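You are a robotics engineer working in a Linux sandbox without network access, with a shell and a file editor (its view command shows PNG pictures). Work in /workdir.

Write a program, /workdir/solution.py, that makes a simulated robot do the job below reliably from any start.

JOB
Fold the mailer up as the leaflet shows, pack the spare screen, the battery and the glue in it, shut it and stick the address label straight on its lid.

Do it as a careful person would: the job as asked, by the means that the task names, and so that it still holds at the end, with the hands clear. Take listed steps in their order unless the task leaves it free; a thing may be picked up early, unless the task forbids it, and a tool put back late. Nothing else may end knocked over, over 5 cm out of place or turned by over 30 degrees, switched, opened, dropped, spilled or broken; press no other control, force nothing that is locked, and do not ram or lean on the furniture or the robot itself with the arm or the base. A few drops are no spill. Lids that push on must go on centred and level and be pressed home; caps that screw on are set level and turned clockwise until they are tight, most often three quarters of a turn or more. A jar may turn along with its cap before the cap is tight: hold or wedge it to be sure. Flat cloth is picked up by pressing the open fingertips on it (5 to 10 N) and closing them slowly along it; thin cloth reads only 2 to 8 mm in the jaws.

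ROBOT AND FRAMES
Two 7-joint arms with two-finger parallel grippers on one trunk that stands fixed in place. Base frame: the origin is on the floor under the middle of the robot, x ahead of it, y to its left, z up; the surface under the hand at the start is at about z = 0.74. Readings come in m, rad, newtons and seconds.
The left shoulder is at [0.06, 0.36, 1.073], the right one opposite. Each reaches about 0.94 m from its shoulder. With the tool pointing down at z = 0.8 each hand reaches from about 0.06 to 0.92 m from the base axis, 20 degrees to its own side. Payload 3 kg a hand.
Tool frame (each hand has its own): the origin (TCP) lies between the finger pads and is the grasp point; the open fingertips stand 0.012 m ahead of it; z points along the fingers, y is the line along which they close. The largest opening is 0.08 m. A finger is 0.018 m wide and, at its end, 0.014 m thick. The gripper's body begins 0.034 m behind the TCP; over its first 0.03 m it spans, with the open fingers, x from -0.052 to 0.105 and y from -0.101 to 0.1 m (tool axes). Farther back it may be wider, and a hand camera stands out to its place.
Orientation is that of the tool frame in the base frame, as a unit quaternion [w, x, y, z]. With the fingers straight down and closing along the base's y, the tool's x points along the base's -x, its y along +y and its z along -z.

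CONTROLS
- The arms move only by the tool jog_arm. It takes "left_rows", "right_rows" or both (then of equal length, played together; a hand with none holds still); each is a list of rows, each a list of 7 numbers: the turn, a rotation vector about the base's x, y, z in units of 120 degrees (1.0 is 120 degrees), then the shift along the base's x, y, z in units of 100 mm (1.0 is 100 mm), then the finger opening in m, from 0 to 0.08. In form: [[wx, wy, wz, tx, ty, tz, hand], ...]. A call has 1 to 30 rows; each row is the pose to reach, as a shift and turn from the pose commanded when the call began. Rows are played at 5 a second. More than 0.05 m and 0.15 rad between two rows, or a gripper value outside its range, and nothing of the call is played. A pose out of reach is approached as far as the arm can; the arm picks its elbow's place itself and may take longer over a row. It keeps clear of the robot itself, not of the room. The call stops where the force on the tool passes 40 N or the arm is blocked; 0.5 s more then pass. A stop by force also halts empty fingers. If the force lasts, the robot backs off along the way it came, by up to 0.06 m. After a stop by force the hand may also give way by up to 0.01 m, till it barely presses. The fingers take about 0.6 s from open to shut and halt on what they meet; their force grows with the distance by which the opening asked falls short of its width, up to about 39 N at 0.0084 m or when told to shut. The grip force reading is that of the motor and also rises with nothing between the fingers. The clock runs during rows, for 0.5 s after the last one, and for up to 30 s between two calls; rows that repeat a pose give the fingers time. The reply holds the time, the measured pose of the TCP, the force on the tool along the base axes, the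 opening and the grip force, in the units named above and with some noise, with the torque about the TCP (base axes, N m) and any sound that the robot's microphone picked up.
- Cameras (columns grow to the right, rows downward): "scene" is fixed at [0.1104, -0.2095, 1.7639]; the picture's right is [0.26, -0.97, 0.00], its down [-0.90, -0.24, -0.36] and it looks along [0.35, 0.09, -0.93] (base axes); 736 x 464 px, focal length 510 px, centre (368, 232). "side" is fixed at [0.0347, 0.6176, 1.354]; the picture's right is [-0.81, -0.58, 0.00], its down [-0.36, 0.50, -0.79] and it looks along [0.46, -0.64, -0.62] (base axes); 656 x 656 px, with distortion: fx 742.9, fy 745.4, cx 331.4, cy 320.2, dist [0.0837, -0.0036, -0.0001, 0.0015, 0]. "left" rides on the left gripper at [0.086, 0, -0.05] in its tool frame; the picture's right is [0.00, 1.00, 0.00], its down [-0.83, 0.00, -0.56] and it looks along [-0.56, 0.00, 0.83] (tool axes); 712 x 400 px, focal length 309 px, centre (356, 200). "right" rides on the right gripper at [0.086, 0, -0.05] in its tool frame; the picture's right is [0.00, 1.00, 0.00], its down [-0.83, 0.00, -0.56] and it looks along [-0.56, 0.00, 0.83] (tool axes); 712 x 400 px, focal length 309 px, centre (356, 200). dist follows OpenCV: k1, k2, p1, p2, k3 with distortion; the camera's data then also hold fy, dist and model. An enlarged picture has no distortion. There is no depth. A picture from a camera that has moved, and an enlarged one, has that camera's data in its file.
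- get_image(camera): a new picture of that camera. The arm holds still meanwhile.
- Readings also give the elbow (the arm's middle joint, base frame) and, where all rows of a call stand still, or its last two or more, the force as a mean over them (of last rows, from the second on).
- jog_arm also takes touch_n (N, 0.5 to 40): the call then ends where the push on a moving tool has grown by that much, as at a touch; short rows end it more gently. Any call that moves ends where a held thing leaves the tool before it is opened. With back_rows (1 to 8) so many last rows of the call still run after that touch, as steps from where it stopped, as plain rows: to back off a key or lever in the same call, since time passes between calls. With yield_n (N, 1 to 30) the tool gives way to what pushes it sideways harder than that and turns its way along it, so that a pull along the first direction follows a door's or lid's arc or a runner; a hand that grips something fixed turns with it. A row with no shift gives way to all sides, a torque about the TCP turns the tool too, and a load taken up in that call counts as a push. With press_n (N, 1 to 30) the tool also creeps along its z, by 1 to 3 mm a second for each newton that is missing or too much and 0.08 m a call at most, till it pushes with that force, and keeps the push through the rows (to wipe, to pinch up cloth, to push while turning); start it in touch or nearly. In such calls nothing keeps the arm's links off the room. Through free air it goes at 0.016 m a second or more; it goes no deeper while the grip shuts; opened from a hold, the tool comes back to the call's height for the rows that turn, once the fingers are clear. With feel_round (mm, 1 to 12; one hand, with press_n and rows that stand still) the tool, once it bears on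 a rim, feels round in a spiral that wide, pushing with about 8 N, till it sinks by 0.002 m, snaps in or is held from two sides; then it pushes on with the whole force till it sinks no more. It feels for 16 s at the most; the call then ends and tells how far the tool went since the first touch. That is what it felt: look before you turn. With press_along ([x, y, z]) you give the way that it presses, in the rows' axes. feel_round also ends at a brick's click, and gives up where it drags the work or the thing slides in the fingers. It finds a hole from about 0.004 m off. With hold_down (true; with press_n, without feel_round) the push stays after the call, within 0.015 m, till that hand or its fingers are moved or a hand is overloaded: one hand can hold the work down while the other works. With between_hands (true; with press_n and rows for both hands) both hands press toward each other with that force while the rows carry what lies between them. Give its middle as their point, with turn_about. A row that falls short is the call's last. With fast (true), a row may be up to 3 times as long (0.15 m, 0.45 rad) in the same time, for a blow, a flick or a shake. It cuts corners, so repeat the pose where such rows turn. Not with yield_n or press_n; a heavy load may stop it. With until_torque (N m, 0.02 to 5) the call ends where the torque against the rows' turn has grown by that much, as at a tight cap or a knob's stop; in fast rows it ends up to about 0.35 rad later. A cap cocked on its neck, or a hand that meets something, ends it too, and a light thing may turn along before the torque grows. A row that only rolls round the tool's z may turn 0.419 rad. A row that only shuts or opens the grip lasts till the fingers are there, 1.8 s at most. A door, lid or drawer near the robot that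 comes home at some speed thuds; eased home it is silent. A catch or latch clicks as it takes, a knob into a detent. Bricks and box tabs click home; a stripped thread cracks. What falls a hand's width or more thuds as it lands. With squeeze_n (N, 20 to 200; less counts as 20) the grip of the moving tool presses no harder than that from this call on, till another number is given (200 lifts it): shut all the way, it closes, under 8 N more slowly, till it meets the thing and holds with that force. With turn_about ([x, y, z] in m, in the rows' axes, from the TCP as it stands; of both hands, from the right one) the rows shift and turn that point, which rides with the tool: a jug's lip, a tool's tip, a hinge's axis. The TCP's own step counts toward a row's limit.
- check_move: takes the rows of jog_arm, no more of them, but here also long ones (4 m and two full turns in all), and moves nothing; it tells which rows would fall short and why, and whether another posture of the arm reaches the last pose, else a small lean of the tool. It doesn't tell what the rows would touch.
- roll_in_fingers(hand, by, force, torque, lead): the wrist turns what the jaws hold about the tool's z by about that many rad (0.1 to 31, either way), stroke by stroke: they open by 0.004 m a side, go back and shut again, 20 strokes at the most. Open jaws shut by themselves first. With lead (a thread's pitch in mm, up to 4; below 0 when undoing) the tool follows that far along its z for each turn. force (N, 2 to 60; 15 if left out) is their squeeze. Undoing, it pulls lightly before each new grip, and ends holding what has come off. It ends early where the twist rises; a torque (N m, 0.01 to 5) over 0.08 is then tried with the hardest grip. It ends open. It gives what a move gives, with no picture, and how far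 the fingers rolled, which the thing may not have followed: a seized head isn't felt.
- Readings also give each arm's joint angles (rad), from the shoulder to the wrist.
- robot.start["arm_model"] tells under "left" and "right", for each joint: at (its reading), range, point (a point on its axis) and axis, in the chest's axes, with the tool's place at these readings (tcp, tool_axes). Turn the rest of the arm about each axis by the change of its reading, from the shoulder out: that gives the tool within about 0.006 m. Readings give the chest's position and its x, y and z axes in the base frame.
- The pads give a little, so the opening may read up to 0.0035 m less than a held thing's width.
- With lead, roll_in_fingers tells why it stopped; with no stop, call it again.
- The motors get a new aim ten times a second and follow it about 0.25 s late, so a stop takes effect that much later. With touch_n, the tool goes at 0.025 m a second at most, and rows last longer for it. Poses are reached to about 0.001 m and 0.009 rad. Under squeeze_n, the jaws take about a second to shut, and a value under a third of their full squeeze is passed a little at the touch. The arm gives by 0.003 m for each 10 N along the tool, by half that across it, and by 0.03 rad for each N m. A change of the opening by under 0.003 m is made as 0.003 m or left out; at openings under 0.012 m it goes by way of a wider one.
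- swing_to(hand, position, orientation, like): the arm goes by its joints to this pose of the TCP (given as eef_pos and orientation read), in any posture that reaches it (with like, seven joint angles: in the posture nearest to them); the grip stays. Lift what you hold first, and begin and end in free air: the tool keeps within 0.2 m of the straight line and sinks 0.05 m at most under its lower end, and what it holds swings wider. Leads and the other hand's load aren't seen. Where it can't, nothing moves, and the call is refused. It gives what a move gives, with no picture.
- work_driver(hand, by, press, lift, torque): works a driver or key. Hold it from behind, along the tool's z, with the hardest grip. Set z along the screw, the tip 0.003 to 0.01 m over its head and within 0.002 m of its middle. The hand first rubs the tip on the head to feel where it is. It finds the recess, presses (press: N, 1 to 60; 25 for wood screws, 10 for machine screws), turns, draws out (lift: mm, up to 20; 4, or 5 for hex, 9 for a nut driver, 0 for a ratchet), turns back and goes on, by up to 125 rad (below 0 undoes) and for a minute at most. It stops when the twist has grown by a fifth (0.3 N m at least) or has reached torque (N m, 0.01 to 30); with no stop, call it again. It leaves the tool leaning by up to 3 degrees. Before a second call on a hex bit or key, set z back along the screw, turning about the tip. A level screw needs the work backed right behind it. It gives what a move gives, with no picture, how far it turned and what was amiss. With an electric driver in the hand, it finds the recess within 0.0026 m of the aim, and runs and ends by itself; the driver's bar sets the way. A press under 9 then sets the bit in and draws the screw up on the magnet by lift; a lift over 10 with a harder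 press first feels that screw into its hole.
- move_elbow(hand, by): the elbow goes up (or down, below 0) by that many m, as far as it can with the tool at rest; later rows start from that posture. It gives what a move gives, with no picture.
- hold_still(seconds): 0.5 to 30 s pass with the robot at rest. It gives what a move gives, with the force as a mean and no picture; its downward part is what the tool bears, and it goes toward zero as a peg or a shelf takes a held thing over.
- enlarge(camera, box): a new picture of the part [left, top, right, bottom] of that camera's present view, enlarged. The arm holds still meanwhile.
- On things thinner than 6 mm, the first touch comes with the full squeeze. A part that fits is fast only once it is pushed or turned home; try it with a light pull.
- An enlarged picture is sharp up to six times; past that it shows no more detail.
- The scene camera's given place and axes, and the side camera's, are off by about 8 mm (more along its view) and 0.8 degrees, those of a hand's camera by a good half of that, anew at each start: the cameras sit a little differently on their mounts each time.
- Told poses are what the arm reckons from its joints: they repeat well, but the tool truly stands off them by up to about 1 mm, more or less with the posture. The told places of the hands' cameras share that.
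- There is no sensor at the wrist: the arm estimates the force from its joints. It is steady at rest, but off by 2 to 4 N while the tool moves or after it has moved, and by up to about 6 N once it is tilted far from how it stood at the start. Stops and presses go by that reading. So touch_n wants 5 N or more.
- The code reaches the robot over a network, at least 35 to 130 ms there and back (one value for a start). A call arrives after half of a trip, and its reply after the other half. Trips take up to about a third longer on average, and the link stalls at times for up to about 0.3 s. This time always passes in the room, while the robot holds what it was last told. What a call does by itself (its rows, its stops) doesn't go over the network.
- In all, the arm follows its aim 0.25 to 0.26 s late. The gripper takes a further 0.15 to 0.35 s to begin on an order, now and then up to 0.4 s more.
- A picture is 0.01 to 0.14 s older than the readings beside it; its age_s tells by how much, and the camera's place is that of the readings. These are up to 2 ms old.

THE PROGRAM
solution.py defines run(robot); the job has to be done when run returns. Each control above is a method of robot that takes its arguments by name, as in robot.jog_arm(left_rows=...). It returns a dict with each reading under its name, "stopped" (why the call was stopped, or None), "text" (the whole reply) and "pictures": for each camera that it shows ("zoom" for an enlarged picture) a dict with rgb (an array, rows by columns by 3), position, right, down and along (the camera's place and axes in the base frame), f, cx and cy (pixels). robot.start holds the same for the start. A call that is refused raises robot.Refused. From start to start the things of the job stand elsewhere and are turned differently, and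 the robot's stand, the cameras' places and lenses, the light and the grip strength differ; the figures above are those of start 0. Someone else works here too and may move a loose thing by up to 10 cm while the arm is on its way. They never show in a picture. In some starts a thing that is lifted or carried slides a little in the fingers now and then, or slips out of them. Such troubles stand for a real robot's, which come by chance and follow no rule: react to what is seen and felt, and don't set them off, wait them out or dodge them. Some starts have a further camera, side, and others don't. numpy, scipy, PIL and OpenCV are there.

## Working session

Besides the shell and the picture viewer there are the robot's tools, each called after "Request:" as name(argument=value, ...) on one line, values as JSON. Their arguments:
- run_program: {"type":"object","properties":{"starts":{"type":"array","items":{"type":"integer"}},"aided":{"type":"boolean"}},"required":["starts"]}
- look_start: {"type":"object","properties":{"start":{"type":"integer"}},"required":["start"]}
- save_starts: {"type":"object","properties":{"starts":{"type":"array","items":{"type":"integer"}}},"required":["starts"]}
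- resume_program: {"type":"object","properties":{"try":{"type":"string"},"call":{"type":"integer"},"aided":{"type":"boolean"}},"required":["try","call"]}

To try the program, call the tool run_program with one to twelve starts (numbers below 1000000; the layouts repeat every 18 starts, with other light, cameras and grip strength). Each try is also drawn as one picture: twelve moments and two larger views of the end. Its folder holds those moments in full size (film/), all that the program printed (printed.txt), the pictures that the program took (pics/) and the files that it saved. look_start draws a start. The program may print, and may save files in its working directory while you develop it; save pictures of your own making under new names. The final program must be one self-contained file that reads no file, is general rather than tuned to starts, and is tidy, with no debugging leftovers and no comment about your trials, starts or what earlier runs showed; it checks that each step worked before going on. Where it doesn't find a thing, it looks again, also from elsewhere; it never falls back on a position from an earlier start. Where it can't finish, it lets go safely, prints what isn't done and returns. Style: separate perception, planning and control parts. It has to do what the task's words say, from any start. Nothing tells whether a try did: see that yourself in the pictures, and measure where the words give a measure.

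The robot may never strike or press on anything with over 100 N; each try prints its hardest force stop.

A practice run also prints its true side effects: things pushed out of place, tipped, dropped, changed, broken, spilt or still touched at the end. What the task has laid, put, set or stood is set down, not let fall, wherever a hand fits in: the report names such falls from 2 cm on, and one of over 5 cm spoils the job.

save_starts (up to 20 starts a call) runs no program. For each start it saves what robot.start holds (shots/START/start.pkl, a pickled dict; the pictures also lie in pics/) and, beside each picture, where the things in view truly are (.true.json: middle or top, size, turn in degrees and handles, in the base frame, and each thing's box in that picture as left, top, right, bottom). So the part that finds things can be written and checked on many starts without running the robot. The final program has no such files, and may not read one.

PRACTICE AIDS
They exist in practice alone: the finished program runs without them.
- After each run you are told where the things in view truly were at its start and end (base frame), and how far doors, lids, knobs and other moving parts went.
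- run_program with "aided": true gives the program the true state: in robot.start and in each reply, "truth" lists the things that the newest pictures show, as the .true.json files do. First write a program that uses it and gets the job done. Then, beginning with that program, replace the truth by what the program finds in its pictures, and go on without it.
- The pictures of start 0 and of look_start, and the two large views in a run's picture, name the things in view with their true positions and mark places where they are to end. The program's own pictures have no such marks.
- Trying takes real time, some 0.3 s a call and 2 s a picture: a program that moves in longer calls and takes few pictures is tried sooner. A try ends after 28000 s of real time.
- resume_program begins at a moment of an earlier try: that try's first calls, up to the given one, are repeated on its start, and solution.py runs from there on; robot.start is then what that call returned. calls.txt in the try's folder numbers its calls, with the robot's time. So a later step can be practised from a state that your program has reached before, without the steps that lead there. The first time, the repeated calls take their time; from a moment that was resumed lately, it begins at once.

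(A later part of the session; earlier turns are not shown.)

```bash
cd /workdir; ls; ls dev; cat dev/lib0.py; cat dev/model.py
```

```text
__pycache__
dev
geo.py
last.sh
mk.sh
mont.py
off.py
pics
rect.py
runs
shots
solution.py
start0
survey.py
tab.py
e1.py
e10.py
e11.py
e12.py
e13.py
e14.py
e15.py
e16.py
e17.py
e18.py
e2.py
e3.py
e4.py
e5.py
e6.py
e7.py
e8.py
e9.py
lib0.py
model.py
w1.py
w2.py
x1.py
x2.py
x3.py
x4.py
x5.py
y0.py
y1.py
y2.py
z1.py
z2.py
z3.py
z4.py
z5.py
z6.py
z7.py
z8.py
z9.py
import numpy as np, time, pickle, os
from scipy.spatial.transform import Rotation as Rot
from PIL import Image
np.set_printoptions(precision=4, suppress=True, linewidth=200)
HANDS=('left','right')
_log=open('log.txt','w',buffering=1)
import builtins
def print(*a,**k): builtins.print(*a,**k,file=_log)
SHORT={'front wall':'F','back wall':'B','lid':'LID','tuck flap':'T'}
for _s in ('left','right'):
    for _n,_k in (('front ear','fe'),('back ear','be'),('outer wall','ow'),('wall top','top'),('inner wall','iw'),('lid wing','wing')): SHORT[_s+' '+_n]=_s[0].upper()+_k
def unit(v):
    v=np.asarray(v,float); return v/np.linalg.norm(v)
def rotv(v): return Rot.from_rotvec(v).as_matrix()
def rz(a): return rotv([0,0,a])
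def frame(z,y=None,x=None):
    z=unit(z)
    if y is not None:
        y=np.asarray(y,float); y=unit(y-z*(y@z)); x=np.cross(y,z)
    else:
        x=np.asarray(x,float); x=unit(x-z*(x@z)); y=np.cross(z,x)
    return np.c_[x,y,z]
def qmat(q): return Rot.from_quat([q[1],q[2],q[3],q[0]]).as_matrix()
class Rig:
    def __init__(s,robot):
        s.robot=robot; s.last=robot.start; s.n=0; s.cmd={}
        s.note(robot.hold_still(seconds=0.7))
        for h in HANDS: s.sync(h); s.cmd[h][2]=min(0.08,max(0,s.last[h+'_opening']))
    def note(s,r):
        s.n+=1
        if 'left_eef_pos' in r: s.last=r
        s.reply=r
        return r
    def pose(s,h): return np.array(s.last[h+'_eef_pos']),qmat(s.last[h+'_orientation'])
    def force(s,h): return np.array(s.last[h+'_contact_force'])
    def sync(s,h):
        p,R=s.pose(h); s.cmd[h]=[p,R,s.cmd[h][2] if h in s.cmd else 0.08]
    def rows(s,h,path):
        p0,R0,_=s.cmd[h]
        return [[*map(float,Rot.from_matrix(R@R0.T).as_rotvec()/np.radians(120)),*map(float,(p-p0)/0.1),float(g)] for p,R,g in path]
    def play(s,paths,**kw):
        n=max(len(p) for p in paths.values())
        paths={h:list(p)+[p[-1]]*(n-len(p)) for h,p in paths.items()}
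        for i in range(0,n,30):
            r=s.note(s.robot.jog_arm(**{h+'_rows':s.rows(h,p[i:i+30]) for h,p in paths.items()},**kw))
            for h,p in paths.items(): s.cmd[h]=list(p[i:i+30][-1])
            if r['stopped']:
                print('STOP',s.n,r['stopped'])
                for h in paths: s.sync(h)
                return r
        return r
    def line(s,h,*wps,step=0.04,turn=0.13):
        out=[];cur=s.cmd[h]
        for w in wps:
            p=cur[0] if w[0] is None else np.asarray(w[0],float); R=cur[1] if len(w)<2 or w[1] is None else w[1]; g=cur[2] if len(w)<3 or w[2] is None else w[2]
            st=w[3] if len(w)>3 else step
            rv=Rot.from_matrix(R@cur[1].T).as_rotvec()
            n=max(1,int(np.ceil(max(np.linalg.norm(p-cur[0])/st,np.linalg.norm(rv)/turn)-1e-9)))
            out+=[(cur[0]+(p-cur[0])*k/n,rotv(rv*k/n)@cur[1],g) for k in range(1,n+1)]
            cur=[p,R,g]
        return out
    def go(s,h,*wps,step=0.04,**kw): return s.play({h:s.line(h,*wps,step=step)},**kw)
    def free(s,h):
        want=list(s.cmd[h]); p,R=s.pose(h)
        if np.linalg.norm(p-want[0])>0.0015 or np.linalg.norm(Rot.from_matrix(R@want[1].T).as_rotvec())>0.012:
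            s.sync(h); s.go(h,want)
    def show(s,tag=''):
        t=f'#{s.n} t={s.last["time_s"]} {tag}'
        for h in HANDS:
            p,R=s.pose(h)
            t+=f' | {h[0]} e{np.linalg.norm(p-s.cmd[h][0])*1000:.1f}/{np.degrees(np.linalg.norm(Rot.from_matrix(R@s.cmd[h][1].T).as_rotvec())):.1f} F'+','.join(f'{f:.0f}' for f in s.force(h))
        print(t,'|',angles(s.last))
        base=('time_s','left_','right_','chest','left joints allow','right joints allow')
        for l in s.last['text'].split('\n'):
            if not l.startswith(base+('stops so far',)): print('     >',l[:150])
    def pic(s,cam): return s.note(s.robot.get_image(camera=cam))['pictures'][cam]
    def zoom(s,cam,P,size):
        c=s.cams[cam]
        d=np.asarray(P)-c['position']; z=d@c['along']
        u=c['cx']+c['f']*(d@c['right'])/z; v=c['cy']+c['f']*(d@c['down'])/z
        H,W=c['rgb'].shape[:2]; hh=c['f']*size/z/2; hw=hh*W/H
        u=np.clip(u,hw,W-hw); v=np.clip(v,hh,H-hh)
        return s.note(s.robot.enlarge(camera=cam,box=[int(u-hw),int(v-hh),int(u+hw),int(v+hh)]))['pictures']['zoom']
def truth(r): return {t['name']:t for t in r.get('truth',[])}
def angles(r):
    T=truth(r)
    m=T.get('mailer')
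    return (f"box {m['centre']} {m['yaw']} tilt {m['tilt']} " if m else '')+' '.join(f"{SHORT[n[7:]]}={t['now']:.0f}" for n,t in sorted(T.items()) if 'now' in t and abs(t['now'])>0.5)
class Abort(Exception): pass
class Work:
    """mm frame on the table, optionally mirrored in x"""
    def __init__(s,c,yaw,mx=1):
        s.c=np.array([c[0],c[1],0.74]); s.yaw=yaw; s.M=rz(yaw)@np.diag([mx,1,1.])
    def side(s,mx): return Work(s.c,s.yaw,mx)
    def pt(s,*v): return s.c+s.M@np.array(v,float)/1000
    def dir(s,*v): return s.M@np.array(v,float)
    def local(s,p): return s.M.T@(np.asarray(p)-s.c)*1000
    def pose(s,tip,up,cam,op,off=(0,0,0)):
        """tip: fingertip-plane centre (mm), up: from tips to wrist, cam: camera side; op in mm"""
        R=frame(-s.dir(*up),x=s.dir(*cam))
        return (s.pt(*(np.asarray(tip,float)+off))-0.012*R[:,2],R,op/1000)
sin=lambda a: np.sin(np.radians(a)); cos=lambda a: np.cos(np.radians(a))
def V(*v): return np.array(v,float)
EX,EY,EZ=np.eye(3)
def lean(d,a): return EZ*cos(a)+unit(d)*sin(a)
class X(Rig):
    def __init__(s,robot,start):
        super().__init__(robot); s0=pickle.load(open(f'/workdir/shots/{start}/start.pkl','rb')); s.cams=s0['pictures']; s.arms=s0['arm_model']; s.A={}; s.seen(s.last); s.locate()
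    def seen(s,r):
        for n,t in truth(r).items():
            if 'now' in t: s.A[SHORT[n[7:]]]=t['now']
            if n=='mailer': s.m=t
        T={SHORT[n[7:]]:t for n,t in truth(r).items() if 'now' in t}
        for par,kids in (('F',('Lfe','Rfe')),('B',('Lbe','Rbe','LID','Lwing','Rwing','T'))):
            kids=[k for k in kids if k in T]
            if par not in T and kids and hasattr(s,'m') and s.m['tilt']<2:
                Wm=Work(s.m['centre'],np.radians(s.m['yaw'])); best=[]
                for a in np.arange(-5,145,1.0):
                    Fm=frames({**s.A,par:a}); e=0
                    for k in kids:
                        P=np.array(PANELS[k][3]); c=V(*(P.min(0)+P.max(0))/2,1.5); e+=np.sum((Fm[k][0]@c+Fm[k][1]-Wm.local(T[k]['centre']))**2)
                    best.append((e,a))
                s.A[par]=min(best)[1]
    def note(s,r):
        super().note(r)
        if hasattr(s,'A'): s.seen(r)
        for l in r['text'].split('\n'):
            if not l.startswith(('time_s','left_','right_','chest','left joints allow','right joints allow','stops so far','stopped in')) and l.strip() and not r.get('pictures'): print('     >',l[:170])
        return r
    def locate(s):
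        s.W=Work(s.m['centre'],np.radians(s.m['yaw'])); return s.W
    def mv(s,left=None,right=None,step=0.04,soft=False,**kw):
        P={h:s.line(h,*w,step=step) for h,w in (('left',left),('right',right)) if w}
        r=s.play(P,**kw)
        for _ in range(4):
            if not (r['stopped'] and 'left the tool' in r['stopped']): break
            r=s.play({h:s.line(h,p[-1],step=step) for h,p in P.items()},**kw)
        if 'out of reach' in r['text'] or (r['stopped'] and not soft and 'touch_n' not in kw):
            s.tell('ABORT'); s.view(); raise Abort()
        for h in P:
            if np.linalg.norm(s.force(h))<4.5 and np.linalg.norm(s.pose(h)[0]-s.cmd[h][0])>0.0035: print('resync',h); s.sync(h)
        return r
    def up(s,h,dz): return (s.cmd[h][0]+[0,0,dz/1000],)
    def wait(s,t): s.note(s.robot.hold_still(seconds=t))
    def tell(s,tag=''):
        t=f'#{s.n} {tag}'
        for h in HANDS:
            p,R=s.pose(h); e=s.W.M.T@(p-s.cmd[h][0])*1000
            if np.linalg.norm(e)>1.5 or np.linalg.norm(s.force(h))>4: t+=f' |{h[0]} e'+','.join(f'{f:.0f}' for f in e)+' F'+','.join(f'{f:.0f}' for f in s.W.M.T@s.force(h))
        d=s.W.local(s.m['centre'])
        print(t,f"|box {d[0]:.0f},{d[1]:.0f},{d[2]:.0f} y{s.m['yaw']:.0f} t{s.m['tilt']}",' '.join(f'{k}={v:.0f}' for k,v in s.changed().items()),s.touching())
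    def changed(s):
        if not hasattr(s,'told'): s.told={}
        c={k:v for k,v in s.A.items() if abs(v-s.told.get(k,0))>1.5}; s.told.update(c); return c
    def need(s,**k):
        if any(s.A.get(n,0)<v for n,v in k.items()): print('FAILED',k); s.view(); raise Abort()
    def touching(s):
        Wm=Work(s.m['centre'],np.radians(s.m['yaw'])); P={h:(*s.pose(h),s.last[h+'_opening']) for h in HANDS}
        t=[(h[0],near(clearance(Wm,P[h],s.A),2)) for h in HANDS]+[('hands',near(hand_gap(Wm,P['left'],P['right']),8)),('arms',near(arm_gap(s.arms,s.last),45).split(' ')[0])]
        return ' '.join(f'[{a} {b}]' for a,b in t if b).replace('finger/','')
    def view(s,P=(0,30,60),size=0.45,cam='side'): s.zoom(cam,s.W.pt(*P),size)
def run(robot):
    try: main(robot)
    except Abort: pass
def jaw(S,x,y,z,a,op,finger='outer',edge='pad',out=EX,cam=-EY):
    """closing along `out`, leaning outward by a; (x,y,z) is the lower edge of one finger"""
    up=lean(out,a); u=unit(out)*cos(a)-EZ*sin(a)
    d=(op/2+(13.3 if edge=='back' else 0))*(1 if finger=='outer' else -1)
    return S.pose(V(x,y,z)-u*d,up,cam,op)
def nose(S,x,y,z,a,op=0,out=EX,camera=1):
    """fingers side by side, leaning outward by a; (x,y,z) is the tips' inward edge; camera outward (1) or inward (-1)"""
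    u=unit(out)*cos(a)-EZ*sin(a)
    return S.pose(V(x,y,z)+u*8.5,lean(out,a),u*camera,op)
# ---- blank and hand model (mm, mailer frame)
def _rect(x0,x1,y0,y1): return [(x0,y0),(x1,y0),(x1,y1),(x0,y1)]
PANELS={'base':(None,None,None,_rect(-88,88,-49,49)),
 'F':('base',(0,-49),(-1,0),_rect(-86.5,86.5,-113,-49)),
 'B':('base',(0,49),(1,0),_rect(-86.5,86.5,49,114)),
 'LID':('B',(0,114),(1,0),_rect(-78.5,78.5,114,208.5)),
 'T':('LID',(0,208.5),(1,0),[(-73,208.5),(73,208.5),(73,248),(67,261),(52,267.5),(-52,267.5),(-67,261),(-73,248)])}
_EAR=[(85,52.6),(126,52.6),(130,57),(130,97),(106,112),(85,113)]
for _k,_s in (('L',-1),('R',1)):
    _m=lambda P,sy=1:[(x*_s,y*sy) for x,y in P]
    PANELS[_k+'ow']=('base',(88.4*_s,0),(0,-_s),_m(_rect(88.4,153.1,-50.5,50.5)))
    PANELS[_k+'top']=(_k+'ow',(153.1*_s,0),(0,-_s),_m(_rect(153.1,160.1,-47.5,47.5)))
    PANELS[_k+'iw']=(_k+'top',(160.1*_s,0),(0,-_s),_m([(160.1,-47),(222.5,-43),(222.5,-9.5),(225.5,-9.5),(225.5,9.5),(222.5,9.5),(222.5,43),(160.1,47)]))
    PANELS[_k+'fe']=('F',(85*_s,0),(0,-_s),_m(_EAR,-1))
    PANELS[_k+'be']=('B',(85*_s,0),(0,-_s),_m(_EAR))
    PANELS[_k+'wing']=('LID',(77*_s,0),(0,-_s),_m([(77,118),(90,120),(105,129),(120,142),(134,158),(134,184),(77,204)]))
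def _cloud(P,d=4.0):
    import cv2
    P=np.array(P,float); out=[]
    for a,b in zip(P,np.roll(P,-1,0)):
        n=int(np.linalg.norm(b-a)/2)+1; out+=[a+(b-a)*k/n for k in range(n)]
    C=P.astype('f4').reshape(-1,1,2)
    out+=[(x,y) for x in np.arange(P[:,0].min(),P[:,0].max(),d) for y in np.arange(P[:,1].min(),P[:,1].max(),d) if cv2.pointPolygonTest(C,(float(x),float(y)),False)>0]
    out=np.array(out); return np.c_[out,np.full(len(out),1.5)]
CLOUD={k:_cloud(v[3]) for k,v in PANELS.items()}
def frames(A):
    T={'base':(np.eye(3),np.zeros(3))}
    for k,(par,p,ax,_) in PANELS.items():
        if par:
            R=rotv(np.radians(A.get(k,0))*V(*ax,0)); p=V(*p,1.5); Rp,tp=T[par]
            T[k]=(Rp@R,Rp@(p-R@p)+tp)
    return T
def spot(A,k,x,y,z=1.5):
    R,t=frames(A)[k]; return R@V(x,y,z)+t
def _box(q,lo,hi):
    d=np.maximum(lo-q,q-hi); return np.linalg.norm(np.maximum(d,0),axis=1)+np.minimum(d.max(1),0)
def hand_sdf(q,op):
    """q: (x, y, height above the tips) in tool axes"""
    x,y,h=q.T; o=np.ones(len(q)); ay=np.abs(y); S=np.c_[x,ay,h]
    w=15+9*np.clip((h-46)/70,0,1)
    return {'finger':_box(S,np.c_[-9*o,op/2*o,0*o],np.c_[9*o,op/2+np.clip(13.3+0.334*h,13.3,26),48*o]),
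      'slab':_box(S,np.c_[-w,-o*100,46*o],np.c_[w,100*o,116*o]),
      'box':_box(S,V(-52,-25,52),V(-20,25,92)),
      'cam':np.minimum(_box(S,V(73,-22,57),V(105,22,92)),_box(S,V(20,-22,78),V(90,22,100))),
      'wrist':_box(np.c_[np.hypot(x,y),h],V(-55,116),V(55,260))}
def local_pose(W,p,R):
    """tips centre (mm) and tool axes in the work frame"""
    return W.local(p+0.012*R[:,2]),W.M.T@R
def clearance(W,pose,A):
    tip,R=local_pose(W,pose[0],pose[1]); out={}
    for k,(Rk,t) in frames(A).items():
        q=(CLOUD[k]@Rk.T+t-tip)@R*V(1,1,-1)
        for part,d in hand_sdf(q,pose[2]*1000).items(): out[part,k]=d.min()-1.5
    for part,P in hand_pts(pose[2]*1000).items(): out[part,'table']=((P*V(1,1,-1))@R.T+tip)[:,2].min()
    return out
_HP={}
def hand_pts(op):
    op=round(op)
    if op not in _HP:
        def grid(lo,hi):
            G=np.stack(np.meshgrid(*[np.linspace(a,b,max(2,int((b-a)/9)+2)) for a,b in zip(lo,hi)]),-1).reshape(-1,3)
            return G[((G==lo)|(G==hi)).any(1)]
        f=grid(V(-9,0,0),V(9,13.3,46)); f[:,1]=op/2+f[:,1]/13.3*np.clip(13.3+0.334*f[:,2],13.3,26)
        s=grid(V(-15,-100,46),V(15,100,116)); s[:,0]*=1+0.6*(s[:,2]-46)/70
        _HP[op]={'finger':np.r_[f,f*V(1,-1,1)],'slab':s,'box':grid(V(-52,-25,52),V(-20,25,92)),'cam':grid(V(73,-22,57),V(105,22,92)),
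          'wrist':np.array([(55*cos(a),55*sin(a),h) for a in range(0,360,15) for h in range(116,261,12)])}
    return _HP[op]
def hand_gap(W,a,b):
    ta,Ra=local_pose(W,a[0],a[1]); tb,Rb=local_pose(W,b[0],b[1]); out={}
    for part,P in hand_pts(a[2]*1000).items():
        q=((P*V(1,1,-1))@Ra.T+ta-tb)@Rb*V(1,1,-1)
        for other,d in hand_sdf(q,b[2]*1000).items(): out[part,other]=d.min()
    return out
def near(D,lim=4,fingers=True):
    return ' '.join(f'{a}/{b}:{d:.0f}' for (a,b),d in sorted(D.items(),key=lambda t:t[1]) if d<lim and (fingers or a!='finger'))
def arm_balls(model,q,side):
    R=np.eye(3); t=np.zeros(3); P=[]; Ax=[]
    for p,a,d in zip(np.array(model['point']),np.array(model['axis']),np.array(q)-model['at']):
        P.append(R@p+t); Ax.append(R@a); Rj=rotv(a*d); t=t+R@(p-Rj@p); R=R@Rj
    tcp=R@np.array(model['tcp'])+t; up=unit(P[6]-tcp); w=P[5]; f=Ax[4]*np.sign(Ax[4]@(P[3]-w)); s=-Ax[5]*side
    caps={'elbow':(P[3]-Ax[3]*0.06,P[3]+Ax[3]*0.06,0.06),'fore':(w+f*0.36,w+f*0.2,0.06),'blade':(w+f*0.2+s*0.06,w+s*0.085,0.042),
          'l6':(w+s*0.05,w-s*0.0,0.055),'l7':(tcp+up*0.11,tcp+up*0.25,0.047)}
    out={k:(np.linspace(a,b,9),r) for k,(a,b,r) in caps.items()}
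    y=R@np.array(model['tool_axes'])[1]
    out['hand']=(np.linspace(tcp+up*0.07-y*0.075,tcp+up*0.07+y*0.075,9),0.03)
    return out
def arm_gap(models,r):
    a,b=(arm_balls(models[h],r[h+'_joint angles'],s) for h,s in (('left',1),('right',-1)))
    return {(i,j):1000*(np.linalg.norm(A[:,None]-B,axis=2).min()-ra-rb) for i,(A,ra) in a.items() for j,(B,rb) in b.items() if not i==j=='hand'}
def touch_gap(W,pose,A,k):
    tip,R=local_pose(W,pose[0],pose[1]); Rk,t=frames(A)[k]
    return hand_sdf((CLOUD[k]@Rk.T+t-tip)@R*V(1,1,-1),pose[2]*1000)['finger'].min()-1.5
def corner(S,p,up,cam,op,fy,fx):
    """the tips' point (fx toward the camera, fy along EZ x cam) at p"""
    up=unit(up); c=unit(cam-up*(up@cam)); return S.pose(V(*p)-c*fx-np.cross(up,c)*fy,up,c,op)
def az(a): return V(cos(a),sin(a),0)
def back_ear(S,A,th,r=36,back=0):
    p=spot({**A,'Rbe':th},'Rbe',85+r,49+15,-back)
    return corner(S,p,lean(EX,30),EX,80,40,-8.5)
def back_ear2(S,x,y,z): return corner(S,(x,y,z),V(0.4,-0.55,1),az(-90),0,-13.3,0)
BACK2=((140,45,30),(125,35,30),(112,26,31),(100,21,33),(86,19,35),(73,21,37),(65,25,38))
def front_ear(S,A,th,r=36,back=0):
    z=np.interp(th,(15,55,120),(19,25,33))
    p=spot({**A,'Rfe':th},'Rfe',85+r,-49-z,-back)
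    return corner(S,p,V(0.4,-0.33,1),-EY,0,-13.3,np.interp(th,(80,100),(-8.5,8.5)))
def pushed(W,pose,A,k,lo=0):
    for th in range(int(lo),150,2):
        if contact(W,pose,{**A,k:th},k)[0]>=0: return th
def contact(W,pose,A,k):
    tip,R=local_pose(W,pose[0],pose[1]); Rk,t=frames(A)[k]
    d=hand_sdf((CLOUD[k]@Rk.T+t-tip)@R*V(1,1,-1),pose[2]*1000)['finger']-1.5; i=d.argmin()
    return d[i].round(),(np.abs(CLOUD[k][i,:2])-(85,49)).round()
def claw(S,x,z,a,op,t=0,Y=-12,finger='outer',edge='pad'):
    """jaw across a side wall, leaning outward by a and toward the front by t"""
    Rx=rotv(np.radians(t)*EX); up=Rx@lean(EX,a); u=Rx@V(cos(a),0,-sin(a))
    d=(op/2+(13.3 if edge=='back' else 0))*(1 if finger=='outer' else -1)
    return S.pose(V(x,Y,z)-u*d,up,Rx@-EY,op)
```

```bash
cd /workdir; cat dev/w2.py; cat last.sh mk.sh off.py; ls runs | tail -5
```

```text
def lock(g,S,h):
    go=lambda *P,**k: g.mv(**{h:list(P)},**k)
    go(claw(S,90.3,40,0,24,8),claw(S,90.1,31,0,9.3,8),step=0.008); g.wait(0.5); g.tell(('pinch',g.last[h+'_opening'],g.last[h+'_gripper_force']))
    for z in (22,16,13):
        r=go(claw(S,90.1,z,0,9.3,8),step=0.004); g.tell((z,g.last[h+'_opening'],g.last[h+'_gripper_force']))
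        if 'click' in r['text']: break
    go(claw(S,90.1,28,0,9.3,8),claw(S,100,30,0,30,8)); g.tell('released')
def main(robot):
    g=X(robot,14); W=g.W; L,R=W.side(-1),W.side(1); g.A.update(F=78,B=75,T=15,Lfe=77,Rfe=78,Lbe=73,Rbe=74)
    def both(f,**k): g.mv(left=f(L),right=f(R),**k)
    E=lambda S,x,z,a,op,Y=-12: claw(S,x,z,a,op,0,Y,'inner','back')
    both(lambda S:[E(S,*q) for q in ((219,24,27,0,-3),(209,39,35,0,-5),(194,52,42,0,-8),(178,62,45,0),(157,76,45,25),(132,86,45,50))],step=0.012); g.tell('lifted')
    both(lambda S:[claw(S,*q) for q in ((148,43,45,50),(122,44,45,50),(105,46,45,50),(91,48,45,48))],step=0.012); g.tell('up')
    g.mv(left=[claw(L,91,50,55,50)],step=0.012)
    g.mv(right=[claw(R,91,47,30,43,3),claw(R,90.5,48,15,39,6),claw(R,90.3,50,3,36,8)],step=0.008); g.tell('loose')
    g.mv(left=[claw(L,*q) for q in ((105,46,45,50),(122,44,45,50),(148,43,45,50),(190,50,45,50),(215,70,40,50),(215,150,20,50))],step=0.02); g.tell('left off'); g.A['Low']=43
    Fr=lambda x,y,z: L.pose((x,y-53.3,z),lean(EX,38),EX,80)
    g.mv(left=[L.pose((140,-20,170),lean(EX,25),az(-45),80),Fr(80,-40,150),Fr(55,-80,100),Fr(55,-80,50)]); g.tell('front')
    g.mv(left=[Fr(55,-64,50),Fr(55,-49,50)],step=0.006); g.tell('F pushed')
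    g.mv(left=[Fr(55,-75,50)],step=0.01); g.tell('F released')
    Tu=lambda x,y,z: L.pose((x,y+13.3,z),lean(EX,35),EX,0)
    g.mv(left=[Fr(60,-70,110),Fr(70,-10,170),Tu(130,0,200),Tu(150,130,220),Tu(45,130,198)]); g.tell('back')
    for y in (70,45,32):
        g.mv(left=[Tu(45,y,200)],step=0.012); g.tell(y)
    lock(g,R,'right'); g.need(Rtop=85)
    g.mv(left=[Tu(45,70,200)])
    W=g.locate(); L,R=W.side(-1),W.side(1)
    g.mv(right=[claw(R,100,60,0,50,8),claw(R,100,60,30,50,4),claw(R,90.5,50,55,50)]); g.tell('stop')
    g.mv(left=[Tu(150,80,220),L.pose((170,0,190),lean(EX,25),az(-45),50),claw(L,215,150,20,50),claw(L,215,70,40,50),claw(L,190,50,45,50)]); g.tell('claw')
    g.mv(left=[claw(L,*q) for q in ((148,43,45,50),(122,44,45,50),(105,46,45,50),(91,48,45,48))],step=0.012); g.tell('up')
    g.mv(left=[claw(L,91,47,30,43,3),claw(L,90.5,48,15,39,6),claw(L,90.3,50,3,36,8)],step=0.008); g.tell('loose')
    lock(g,L,'left')
    g.mv(left=[claw(L,100,110,0,30,8),claw(L,200,140,10,30,8)],right=[claw(R,120,70,50,50),claw(R,200,120,20,50)]); g.tell('done'); g.view((0,0,60),0.35)
#!/bin/bash
R=$(ls -d /workdir/runs/* | tail -1); echo $R; sed "s/box \[[^]]*\] //" $R/log.txt; tail -15 $R/printed.txt
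tail -1 $R/calls.txt
#!/bin/bash
cd /workdir; cat dev/lib0.py dev/model.py dev/$1.py > solution.py; python3 -m py_compile solution.py
import builtins
exec(open('/workdir/dev/lib0.py').read().replace("open('log.txt','w',buffering=1)","None")); exec(open('/workdir/dev/model.py').read())
print=builtins.print
W=Work((0.45,0.05),-np.pi/2)
076_start14
077_start14
078_start14
079_start14
080_start14
```

```bash
cd /workdir; for f in z1 z2 z3 z5 z6; do echo "== $f"; cat dev/$f.py; done; cat runs/080_start14/log.txt | cut -c1-220
```

```text
== z1
def main(robot):
    g=X(robot,14); W=g.W
    Fr=lambda y,z,a=2.5,op=80,x=22: jaw(W,x,y,z,a,op,out=-EY,cam=EX)
    Tu=lambda y,z,a=2.5,op=80,x=0: jaw(W,x,y,z,a,op,out=EY,cam=-EX)
    bstop=lambda y,z,a=0: nose(W,0,y,z,a,60,out=EY,camera=-1)
    fstop=lambda y,z,a=0: nose(W,0,y,z,a,60,out=-EY,camera=1)
    g.mv(left=[g.up('left',60)],right=[g.up('right',60)])
    g.mv(right=[Fr(-125,130,20)]); g.mv(left=[bstop(270,130)])
    g.mv(left=[bstop(270,6)],right=[Fr(-121,8)]); g.mv(left=[bstop(270,-4)],step=0.003); g.tell('ready')
    g.mv(right=[Fr(-117.5,0.7),Fr(-101,0.7)],step=0.003); g.tell('preload')
    tilt=lambda z: np.degrees(np.arcsin((3.5-z)/(80 if z<3.5 else 93)))
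    def af(t,pre):
        z=0.5+(64-pre)*sin(t); return Fr(-49+3-(67-pre)*cos(t),z,max(-10,tilt(z)))
    g.mv(right=[af(*q) for q in ((4,12),(8,12),(13,12),(18,11))]); g.tell('lifted')
    g.mv(right=[af(*q) for q in ((24,10),(30,10),(37,10),(44,10),(50,10))]); g.tell('lifted')
    g.mv(right=[af(*q) for q in ((45,2),(33,-3),(20,-6))]+[Fr(-125,20,10),Fr(-125,60,10)],step=0.02); g.tell('released')
    g.mv(right=[fstop(-125,60),fstop(-116,6)]); g.mv(left=[bstop(275,60),Tu(285,60,15),Tu(275,8)]); g.mv(right=[fstop(-111,4)]); g.tell('ready')
    g.mv(left=[Tu(272,0.5),Tu(254,-0.5)],step=0.003); g.tell('preload')
    def at(t,pre): return Tu(208.5-3+(62-pre)*cos(t),-0.5+(59-pre)*sin(t))
    g.mv(left=[at(*q) for q in ((4,13),(8,13),(13,13),(18,12))]); g.tell('lifted')
    g.mv(left=[at(*q) for q in ((24,11),(30,10),(37,9),(44,8),(50,8))]); g.tell('lifted')
    g.mv(left=[at(*q) for q in ((45,2),(33,-3),(20,-6))]+[Tu(280,20,10),Tu(280,60,10)],step=0.02); g.tell('released')
    W=g.locate()
    g.mv(left=[bstop(275,60),bstop(270,8),bstop(265,6)]); g.mv(right=[fstop(-125,60),Fr(-125,60,20),Fr(-120,8,20)]); g.tell('ready')
    def arc(th,a=20):
        c=spot({'F':th},'F',0,-113,0)+V(0,3,0); t=max(th,90-a); return Fr(c[1]+11*cos(t),max(6,c[2]-11*sin(t)),a)
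    t0=g.A['F']
    for a,b in ((t0-3,50),(50,90),(90,141)):
        g.mv(right=[arc(t) for t in np.arange(a,b,7)]+[arc(b)],step=0.02); g.tell(b)
    g.wait(15)
    g.mv(right=[arc(t) for t in np.arange(132,60,-7)]); g.tell('released')
    g.mv(right=[g.up('right',60)],left=[bstop(280,60)]); g.tell('done')
    W=g.locate()
    hold=lambda z: nose(W,178,0,z+17*sin(15),15,60,out=EX,camera=1)
    g.mv(right=[hold(110),hold(8)]); g.mv(right=[hold(-4)],step=0.003); g.tell('hold')
    g.mv(left=[Tu(285,60,35),Tu(280,12,35)])
    T0=g.A['T']
    def arc(th):
        l=np.clip(0.8*th,0,11); A={'B':th,'LID':l,'T':T0+0.35*l}; a=np.interp(th,(0,40),(35,20))
        c=spot(A,'T',0,267.5,0); t=max(sum(A.values()),90-a); return Tu(c[1]-11*cos(t),max(9,c[2]-11*sin(t)),a)
    for a,b in ((-2,10),(10,30),(30,60),(60,90),(90,120),(120,140)):
        g.mv(left=[arc(t) for t in np.arange(a,b,5)]+[arc(b)]); g.tell(b)
    g.view((0,0,60),0.5); g.wait(15); g.tell('held')
    g.mv(left=[arc(t) for t in np.arange(132,50,-7)]); g.tell('released')
    g.mv(left=[g.up('left',60)]); g.tell('done'); g.view((0,30,80),0.5)
== z2
def main(robot):
    g=X(robot,14); W=g.W; g.A.update(F=15)
    Fr=lambda y,z,a=2.5,op=80,x=22: jaw(W,x,y,z,a,op,out=-EY,cam=EX)
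    Tu=lambda y,z,a=2.5,op=80,x=0: jaw(W,x,y,z,a,op,out=EY,cam=-EX)
    bstop=lambda y,z,a=0: nose(W,0,y,z,a,60,out=EY,camera=-1)
    fstop=lambda y,z,a=0: nose(W,0,y,z,a,60,out=-EY,camera=1)
    g.cmd['left'][2]=0.08; g.cmd['right'][2]=0.06
    g.mv(left=[Tu(270,0.5),Tu(264,0),Tu(253,-3)],step=0.003); g.tell('preload')
    tilt=lambda z: np.degrees(np.arcsin((3.5-z)/(80 if z<3.5 else 93)))
    def at(t,pre):
        z=0.5+(59-pre)*sin(t); return Tu(208.5-3+(62-pre)*cos(t),z-3.5,max(-10,tilt(z)))
    g.mv(left=[at(*q) for q in ((4,14),(8,14),(13,14),(18,13))]); g.tell('lifted')
    g.mv(left=[at(*q) for q in ((24,12),(30,11),(37,10),(44,9))]); g.tell('lifted')
    g.mv(left=[at(*q) for q in ((42,2),(33,-3),(20,-6))]+[Tu(280,20,10),Tu(280,60,10)],step=0.02); g.tell('released')
    W=g.locate()
    g.mv(left=[bstop(275,60),bstop(270,8),bstop(265,6)]); g.mv(right=[fstop(-125,60),Fr(-125,60,20),Fr(-120,8,20)]); g.tell('ready')
    def arc(th,a=20):
        c=spot({'F':th},'F',0,-113,0)+V(0,3,0); t=max(th,90-a); return Fr(c[1]+11*cos(t),max(6,c[2]-11*sin(t)),a)
    t0=g.A['F']
    for a,b in ((t0-3,50),(50,90),(90,141)):
        g.mv(right=[arc(t) for t in np.arange(a,b,7)]+[arc(b)],step=0.02); g.tell(b)
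    g.wait(15)
    g.mv(right=[arc(t) for t in np.arange(132,60,-7)]); g.tell('released')
    g.mv(right=[g.up('right',60)],left=[bstop(280,60)]); g.tell('done')
    W=g.locate()
    hold=lambda z: nose(W,178,0,z+17*sin(15),15,60,out=EX,camera=1)
    g.mv(right=[hold(110),hold(8)]); g.mv(right=[hold(-4)],step=0.003); g.tell('hold')
    g.mv(left=[Tu(280,60,22),Tu(276,7,22)])
    T0=g.A['T']
    def arc(th):
        l=np.clip(0.8*th,0,8); A={'B':th,'LID':l,'T':T0+0.35*l}; a=22
        c=spot(A,'T',0,267.5,0); t=max(sum(A.values()),90-a); return Tu(c[1]-12*cos(t),max(7,c[2]-12*sin(t)),a)
    for a,b in ((-2,10),(10,30),(30,60),(60,90),(90,120),(120,140)):
        g.mv(left=[arc(t) for t in np.arange(a,b,5)]+[arc(b)]); g.tell(b)
    g.view((0,0,60),0.5); g.wait(15); g.tell('held')
    g.mv(left=[arc(t) for t in np.arange(132,50,-7)]); g.tell('released')
    g.mv(left=[g.up('left',60)]); g.tell('done'); g.view((0,30,80),0.5)
== z3
def main(robot):
    g=X(robot,14); W=g.W; g.A.update(F=84,B=80,T=15)
    for side,mx,h,o in (('L',-1,'left','right'),('R',1,'right','left')):
        if side=='R': W=g.locate()
        S=W.side(mx); O=W.side(-mx); A=dict(F=84,B=80)
        hold=lambda z: nose(O,178,0,z+17*sin(15),15,60,out=EX,camera=1)
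        if side=='R':
            g.mv(right=[nose(S,178,0,20,15,60),nose(S,200,0,100,15,60)])
            g.mv(left=[hold(110),hold(8)]); g.mv(left=[hold(-4)],step=0.003)
        go=lambda *P,**k: g.mv(**{h:list(P)},**k)
        shift=lambda P,*d: (P[0]+S.dir(*d)/1000,P[1],P[2])
        if side=='L': go(g.up(h,40),shift(front_ear(S,A,-15),60,60,240))
        go(shift(front_ear(S,A,-15),30,0,90),front_ear(S,A,-15))
        for ths in ((0,15,30,45),(60,75,90),(105,120,132)):
            go(*[front_ear(S,A,t) for t in ths],step=0.012); g.tell(ths)
        g.wait(15)
        go(*[front_ear(S,A,t) for t in (120,100,80,60)],step=0.012); g.tell('released')
        P=back_ear(S,A,-12)
        go(shift(front_ear(S,A,60),40,0,40),shift(P,55,0,45),shift(P,30,0,3),P); g.tell('behind')
        for ths in ((0,10,20,30),(45,55,64)):
            go(*[back_ear(S,A,t) for t in ths],step=0.012); g.tell(ths)
        g.wait(12)
        go(*[back_ear(S,A,t) for t in (50,35,20)],shift(back_ear(S,A,20),40,0,20),step=0.02); g.tell('released')
        go(back_ear2(S,175,45,45),back_ear2(S,*BACK2[0]))
        for qs in (BACK2[1:3],BACK2[3:5],BACK2[5:]):
            go(*[back_ear2(S,*q) for q in qs],step=0.012); g.tell(qs[-1])
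        g.wait(15)
        go(*[back_ear2(S,*q) for q in BACK2[-2:1:-1]],back_ear2(S,150,20,60),back_ear2(S,190,10,120),step=0.02); g.tell('released')
    g.view((0,0,60),0.45)
== z5
def main(robot):
    g=X(robot,14); W=g.W; g.A.update(F=77,B=72,T=15)
    for side,mx,h,o in (('R',1,'right','left'),):
        if side=='R': W=g.locate()
        S=W.side(mx); O=W.side(-mx); A=dict(F=80,B=76)
        hold=lambda z: nose(O,178,0,z+17*sin(15),15,60,out=EX,camera=1)
        if side=='R':
            g.mv(right=[nose(S,178,0,20,15,60),nose(S,200,0,100,15,60)])
            g.mv(left=[hold(110),hold(8)]); g.mv(left=[hold(-4)],step=0.003)
        go=lambda *P,**k: g.mv(**{h:list(P)},**k)
        shift=lambda P,*d: (P[0]+S.dir(*d)/1000,P[1],P[2])
        if side=='L': go(g.up(h,40),shift(front_ear(S,A,-15),60,60,240))
        go(shift(front_ear(S,A,-15),30,0,90),front_ear(S,A,-15))
        for ths in ((0,15,30,45),(60,75,90),(105,120,132)):
            go(*[front_ear(S,A,t) for t in ths],step=0.012); g.tell(ths)
        g.wait(15)
        go(*[front_ear(S,A,t) for t in (120,100,80,60)],step=0.012); g.tell('released')
        P=back_ear(S,A,-12)
        go(shift(front_ear(S,A,60),40,0,40),shift(P,55,0,45),shift(P,30,0,3),P); g.tell('behind')
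        for ths in ((0,10,20,30),(45,55,64)):
            go(*[back_ear(S,A,t) for t in ths],step=0.012); g.tell(ths)
        g.wait(12)
        go(*[back_ear(S,A,t) for t in (50,35,20)],shift(back_ear(S,A,20),40,0,20),step=0.02); g.tell('released')
        go(back_ear2(S,175,45,45),back_ear2(S,*BACK2[0]))
        for qs in (BACK2[1:3],BACK2[3:5],BACK2[5:]):
            go(*[back_ear2(S,*q) for q in qs],step=0.012); g.tell(qs[-1])
        g.wait(15)
        go(*[back_ear2(S,*q) for q in BACK2[-2:1:-1]],back_ear2(S,150,20,60),back_ear2(S,190,10,120),step=0.02); g.tell('released')
    g.mv(left=[hold(20),shift(hold(110),-30,0,0)]); g.view((0,0,60),0.45)
== z6
def main(robot):
    g=X(robot,14); W=g.W; L,R=W.side(-1),W.side(1); Y=-3; g.A.update(F=78,B=75,T=15,Lfe=77,Rfe=78,Lbe=73,Rbe=74)
    def both(f,**k): g.mv(left=f(L),right=f(R),**k)
    both(lambda S:[jaw(S,235,Y,120,4,54),jaw(S,233,Y,8,4,54)])
    both(lambda S:[jaw(S,228,Y,0.3,4,54),jaw(S,224,Y,0,4,54),jaw(S,217.5,Y,-1,4,54)],step=0.003); g.tell('preload')
    arc=lambda S,t,pre: jaw(S,156.5+(66.5-pre)*cos(t),Y,-1+(66.5-pre)*sin(t),4,54)
    for ts in ((3,7,11,16,21),(26,31,36,41,46,51)):
        both(lambda S:[arc(S,t,6) for t in ts]); g.tell(ts)
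    both(lambda S:[arc(S,45,0),arc(S,35,-3),arc(S,20,-7),jaw(S,245,Y,30,10,22)],step=0.02); g.tell('released'); g.need(Liw=15,Riw=15)
    E=lambda S,x,z,a,op: jaw(S,x,Y,z,a,op,'inner','back')
    both(lambda S:[E(S,245,50,19,0),E(S,225,12,19,0)]); g.tell('ready')
    for pts in (((205,20,19,0),(190,40,19,0)),((170,58,19,0),(150,72,19,0)),((125,85,25,10),(100,95,35,25)),((75,97,42,40),(55,95,45,46))):
        both(lambda S:[E(S,*q) for q in pts],step=0.012); g.tell(pts[-1])
    P=lambda S,x,z,a,op: jaw(S,x,Y,z,a,op)
    both(lambda S:[P(S,91,48,42,46)],step=0.012); g.tell('two point')
    g.mv(left=[P(L,93,50,55,50)],step=0.012); g.tell('left back')
    for q in ((91,38,32,42),(90.5,30,20,38),(90.5,28,10,30),(90.5,28,0,22),(90.5,28,0,14),(90.5,28,0,9),(90.5,24,0,9),(90.5,21,0,9),(90.5,18,0,9),(90.5,15,0,9)):
        g.mv(right=[P(R,*q)],step=0.008); g.tell((q,g.last['right_opening'],g.last['right_gripper_force']))
    g.pic('right')
    g.mv(right=[P(R,100,25,0,30),P(R,100,120,0,30)]); g.tell('released'); g.pic('right'); g.view()
#2 lifted |l e0,0,0 F-2,-3,2 |box 1,-6,1 y-86 t0 Liw=68 Riw=68 Ltop=14 Rtop=14 Low=30 Row=30 Lfe=77 Rfe=78 Rbe=74 Lbe=73 F=79 B=74 T=15 [l Liw:1] [r Riw:1]
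#3 up |l e-1,0,1 F-3,-2,4 |box 1,-5,1 y-86 t0 Liw=73 Riw=72 Ltop=6 Rtop=6 Low=87 Row=89 Lfe=88 Rfe=89 Rbe=89 Lbe=88 F=76 B=71 [l Liw:-0 Low:0] [r Row:0 Riw:1]
#5 loose |box 2,-5,1 y-86 t0 Liw=59 Riw=116 Ltop=5 Rtop=10 [l Liw:0 Low:0] [r Row:-1 Rtop:0 Riw:0]
#6 left off |box -0,-6,1 y-86 t0 Liw=42 Riw=118 B=69 [r Row:-0 Riw:0 Rtop:0]
#7 front |r e1,0,1 F1,-4,2 |box -1,-7,1 y-86 t0 Riw=120 Rtop=8 Low=43 Row=87 Lfe=77 [l F:-1] [r Row:-1 Rtop:-1 Riw:0] [arms l6/blade:45]
#8 F pushed |l e-1,-0,1 F-3,-3,4 |box -1,1,1 y-90 t0 Riw=122 Low=41 Lfe=87 F=92 [l F:-1] [r Row:-0 Rtop:-0 Riw:1]
#9 F released |box -2,1,1 y-90 t0 Lfe=80 F=86 [r Row:-0 Rtop:-0 Riw:0] [arms l6/blade:45]
#10 back |box -3,-1,1 y-89 t0 Rbe=88 [r Rtop:-1 Row:-0 Riw:0]
#11 70 |box -1,-4,1 y-87 t0 B=78 [l T:-9] [r Rtop:-1 Row:-1 Riw:0]
#12 45 |box -2,-5,1 y-86 t0 B=85 LID=4 [l T:-2] [r Row:-0 Rtop:-0 Riw:1]
#13 32 |box -3,-7,2 y-85 t0 B=87 LID=5 [l T:-1] [r Rtop:0 Row:0 Riw:0]
#15 ('pinch', 0.0103, 8.1) |r e-1,1,5 F0,0,11 |box -0,-6,2 y-84 t0 Rtop=55 Row=90 Rbe=90 [l T:-1] [r Row:-0 Rtop:-0 Riw:-0]
#16 (22, 0.0099, 6.5) |r e1,0,5 F4,-3,16 |box 2,-6,2 y-84 t0 Riw=120 Rtop=59 [l T:-1] [r slab/Rtop:-1 slab/Riw:-1 Row:-1 Rtop:-1 Riw:0]
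#17 (16, 0.0099, 7.8) |r e1,1,10 F4,-5,24 |box 2,-6,2 y-84 t0 Riw=107 Rtop=73 [l T:-1] [r Row:-1 Rtop:-1 slab/Riw:-1 slab/Rtop:-1 Riw:0 slab/Row:2]
     > heard: click
#18 (13, 0.0099, 7.3) |r e1,1,11 F6,-6,30 |box 1,-6,2 y-84 t0 Riw=90 Rtop=90 [r Riw:-1 Row:-0 Rtop:-0 slab/Riw:-0 slab/Rtop:-0 slab/Row:-0 slab/Rfe:1]
#19 released |box 0,-9,1 y-83 t0 Rtop=88 LID=2 [l T:-2]
#21 stop |box 0,0,1 y-83 t0  [r Row:1]
#22 claw |box 0,0,1 y-83 t0 Ltop=1 Low=28 Lfe=77 F=88 [r Row:1]
STOP 23 stopped in row 10 (left hand): the force on the tool passed its limit at 45 N (the readings are from after the stop); the commanded pose is now the measured one
#23 ABORT |l e0,0,0 F-5,-1,4 |r e9,1,1 F3,-1,1 |box 15,3,15 y-83 t9 Liw=44 Riw=93 Rtop=87 Low=58 Lfe=85 Lbe=85 [l Liw:-10] [r Row:-3 Rfe:-1]
```

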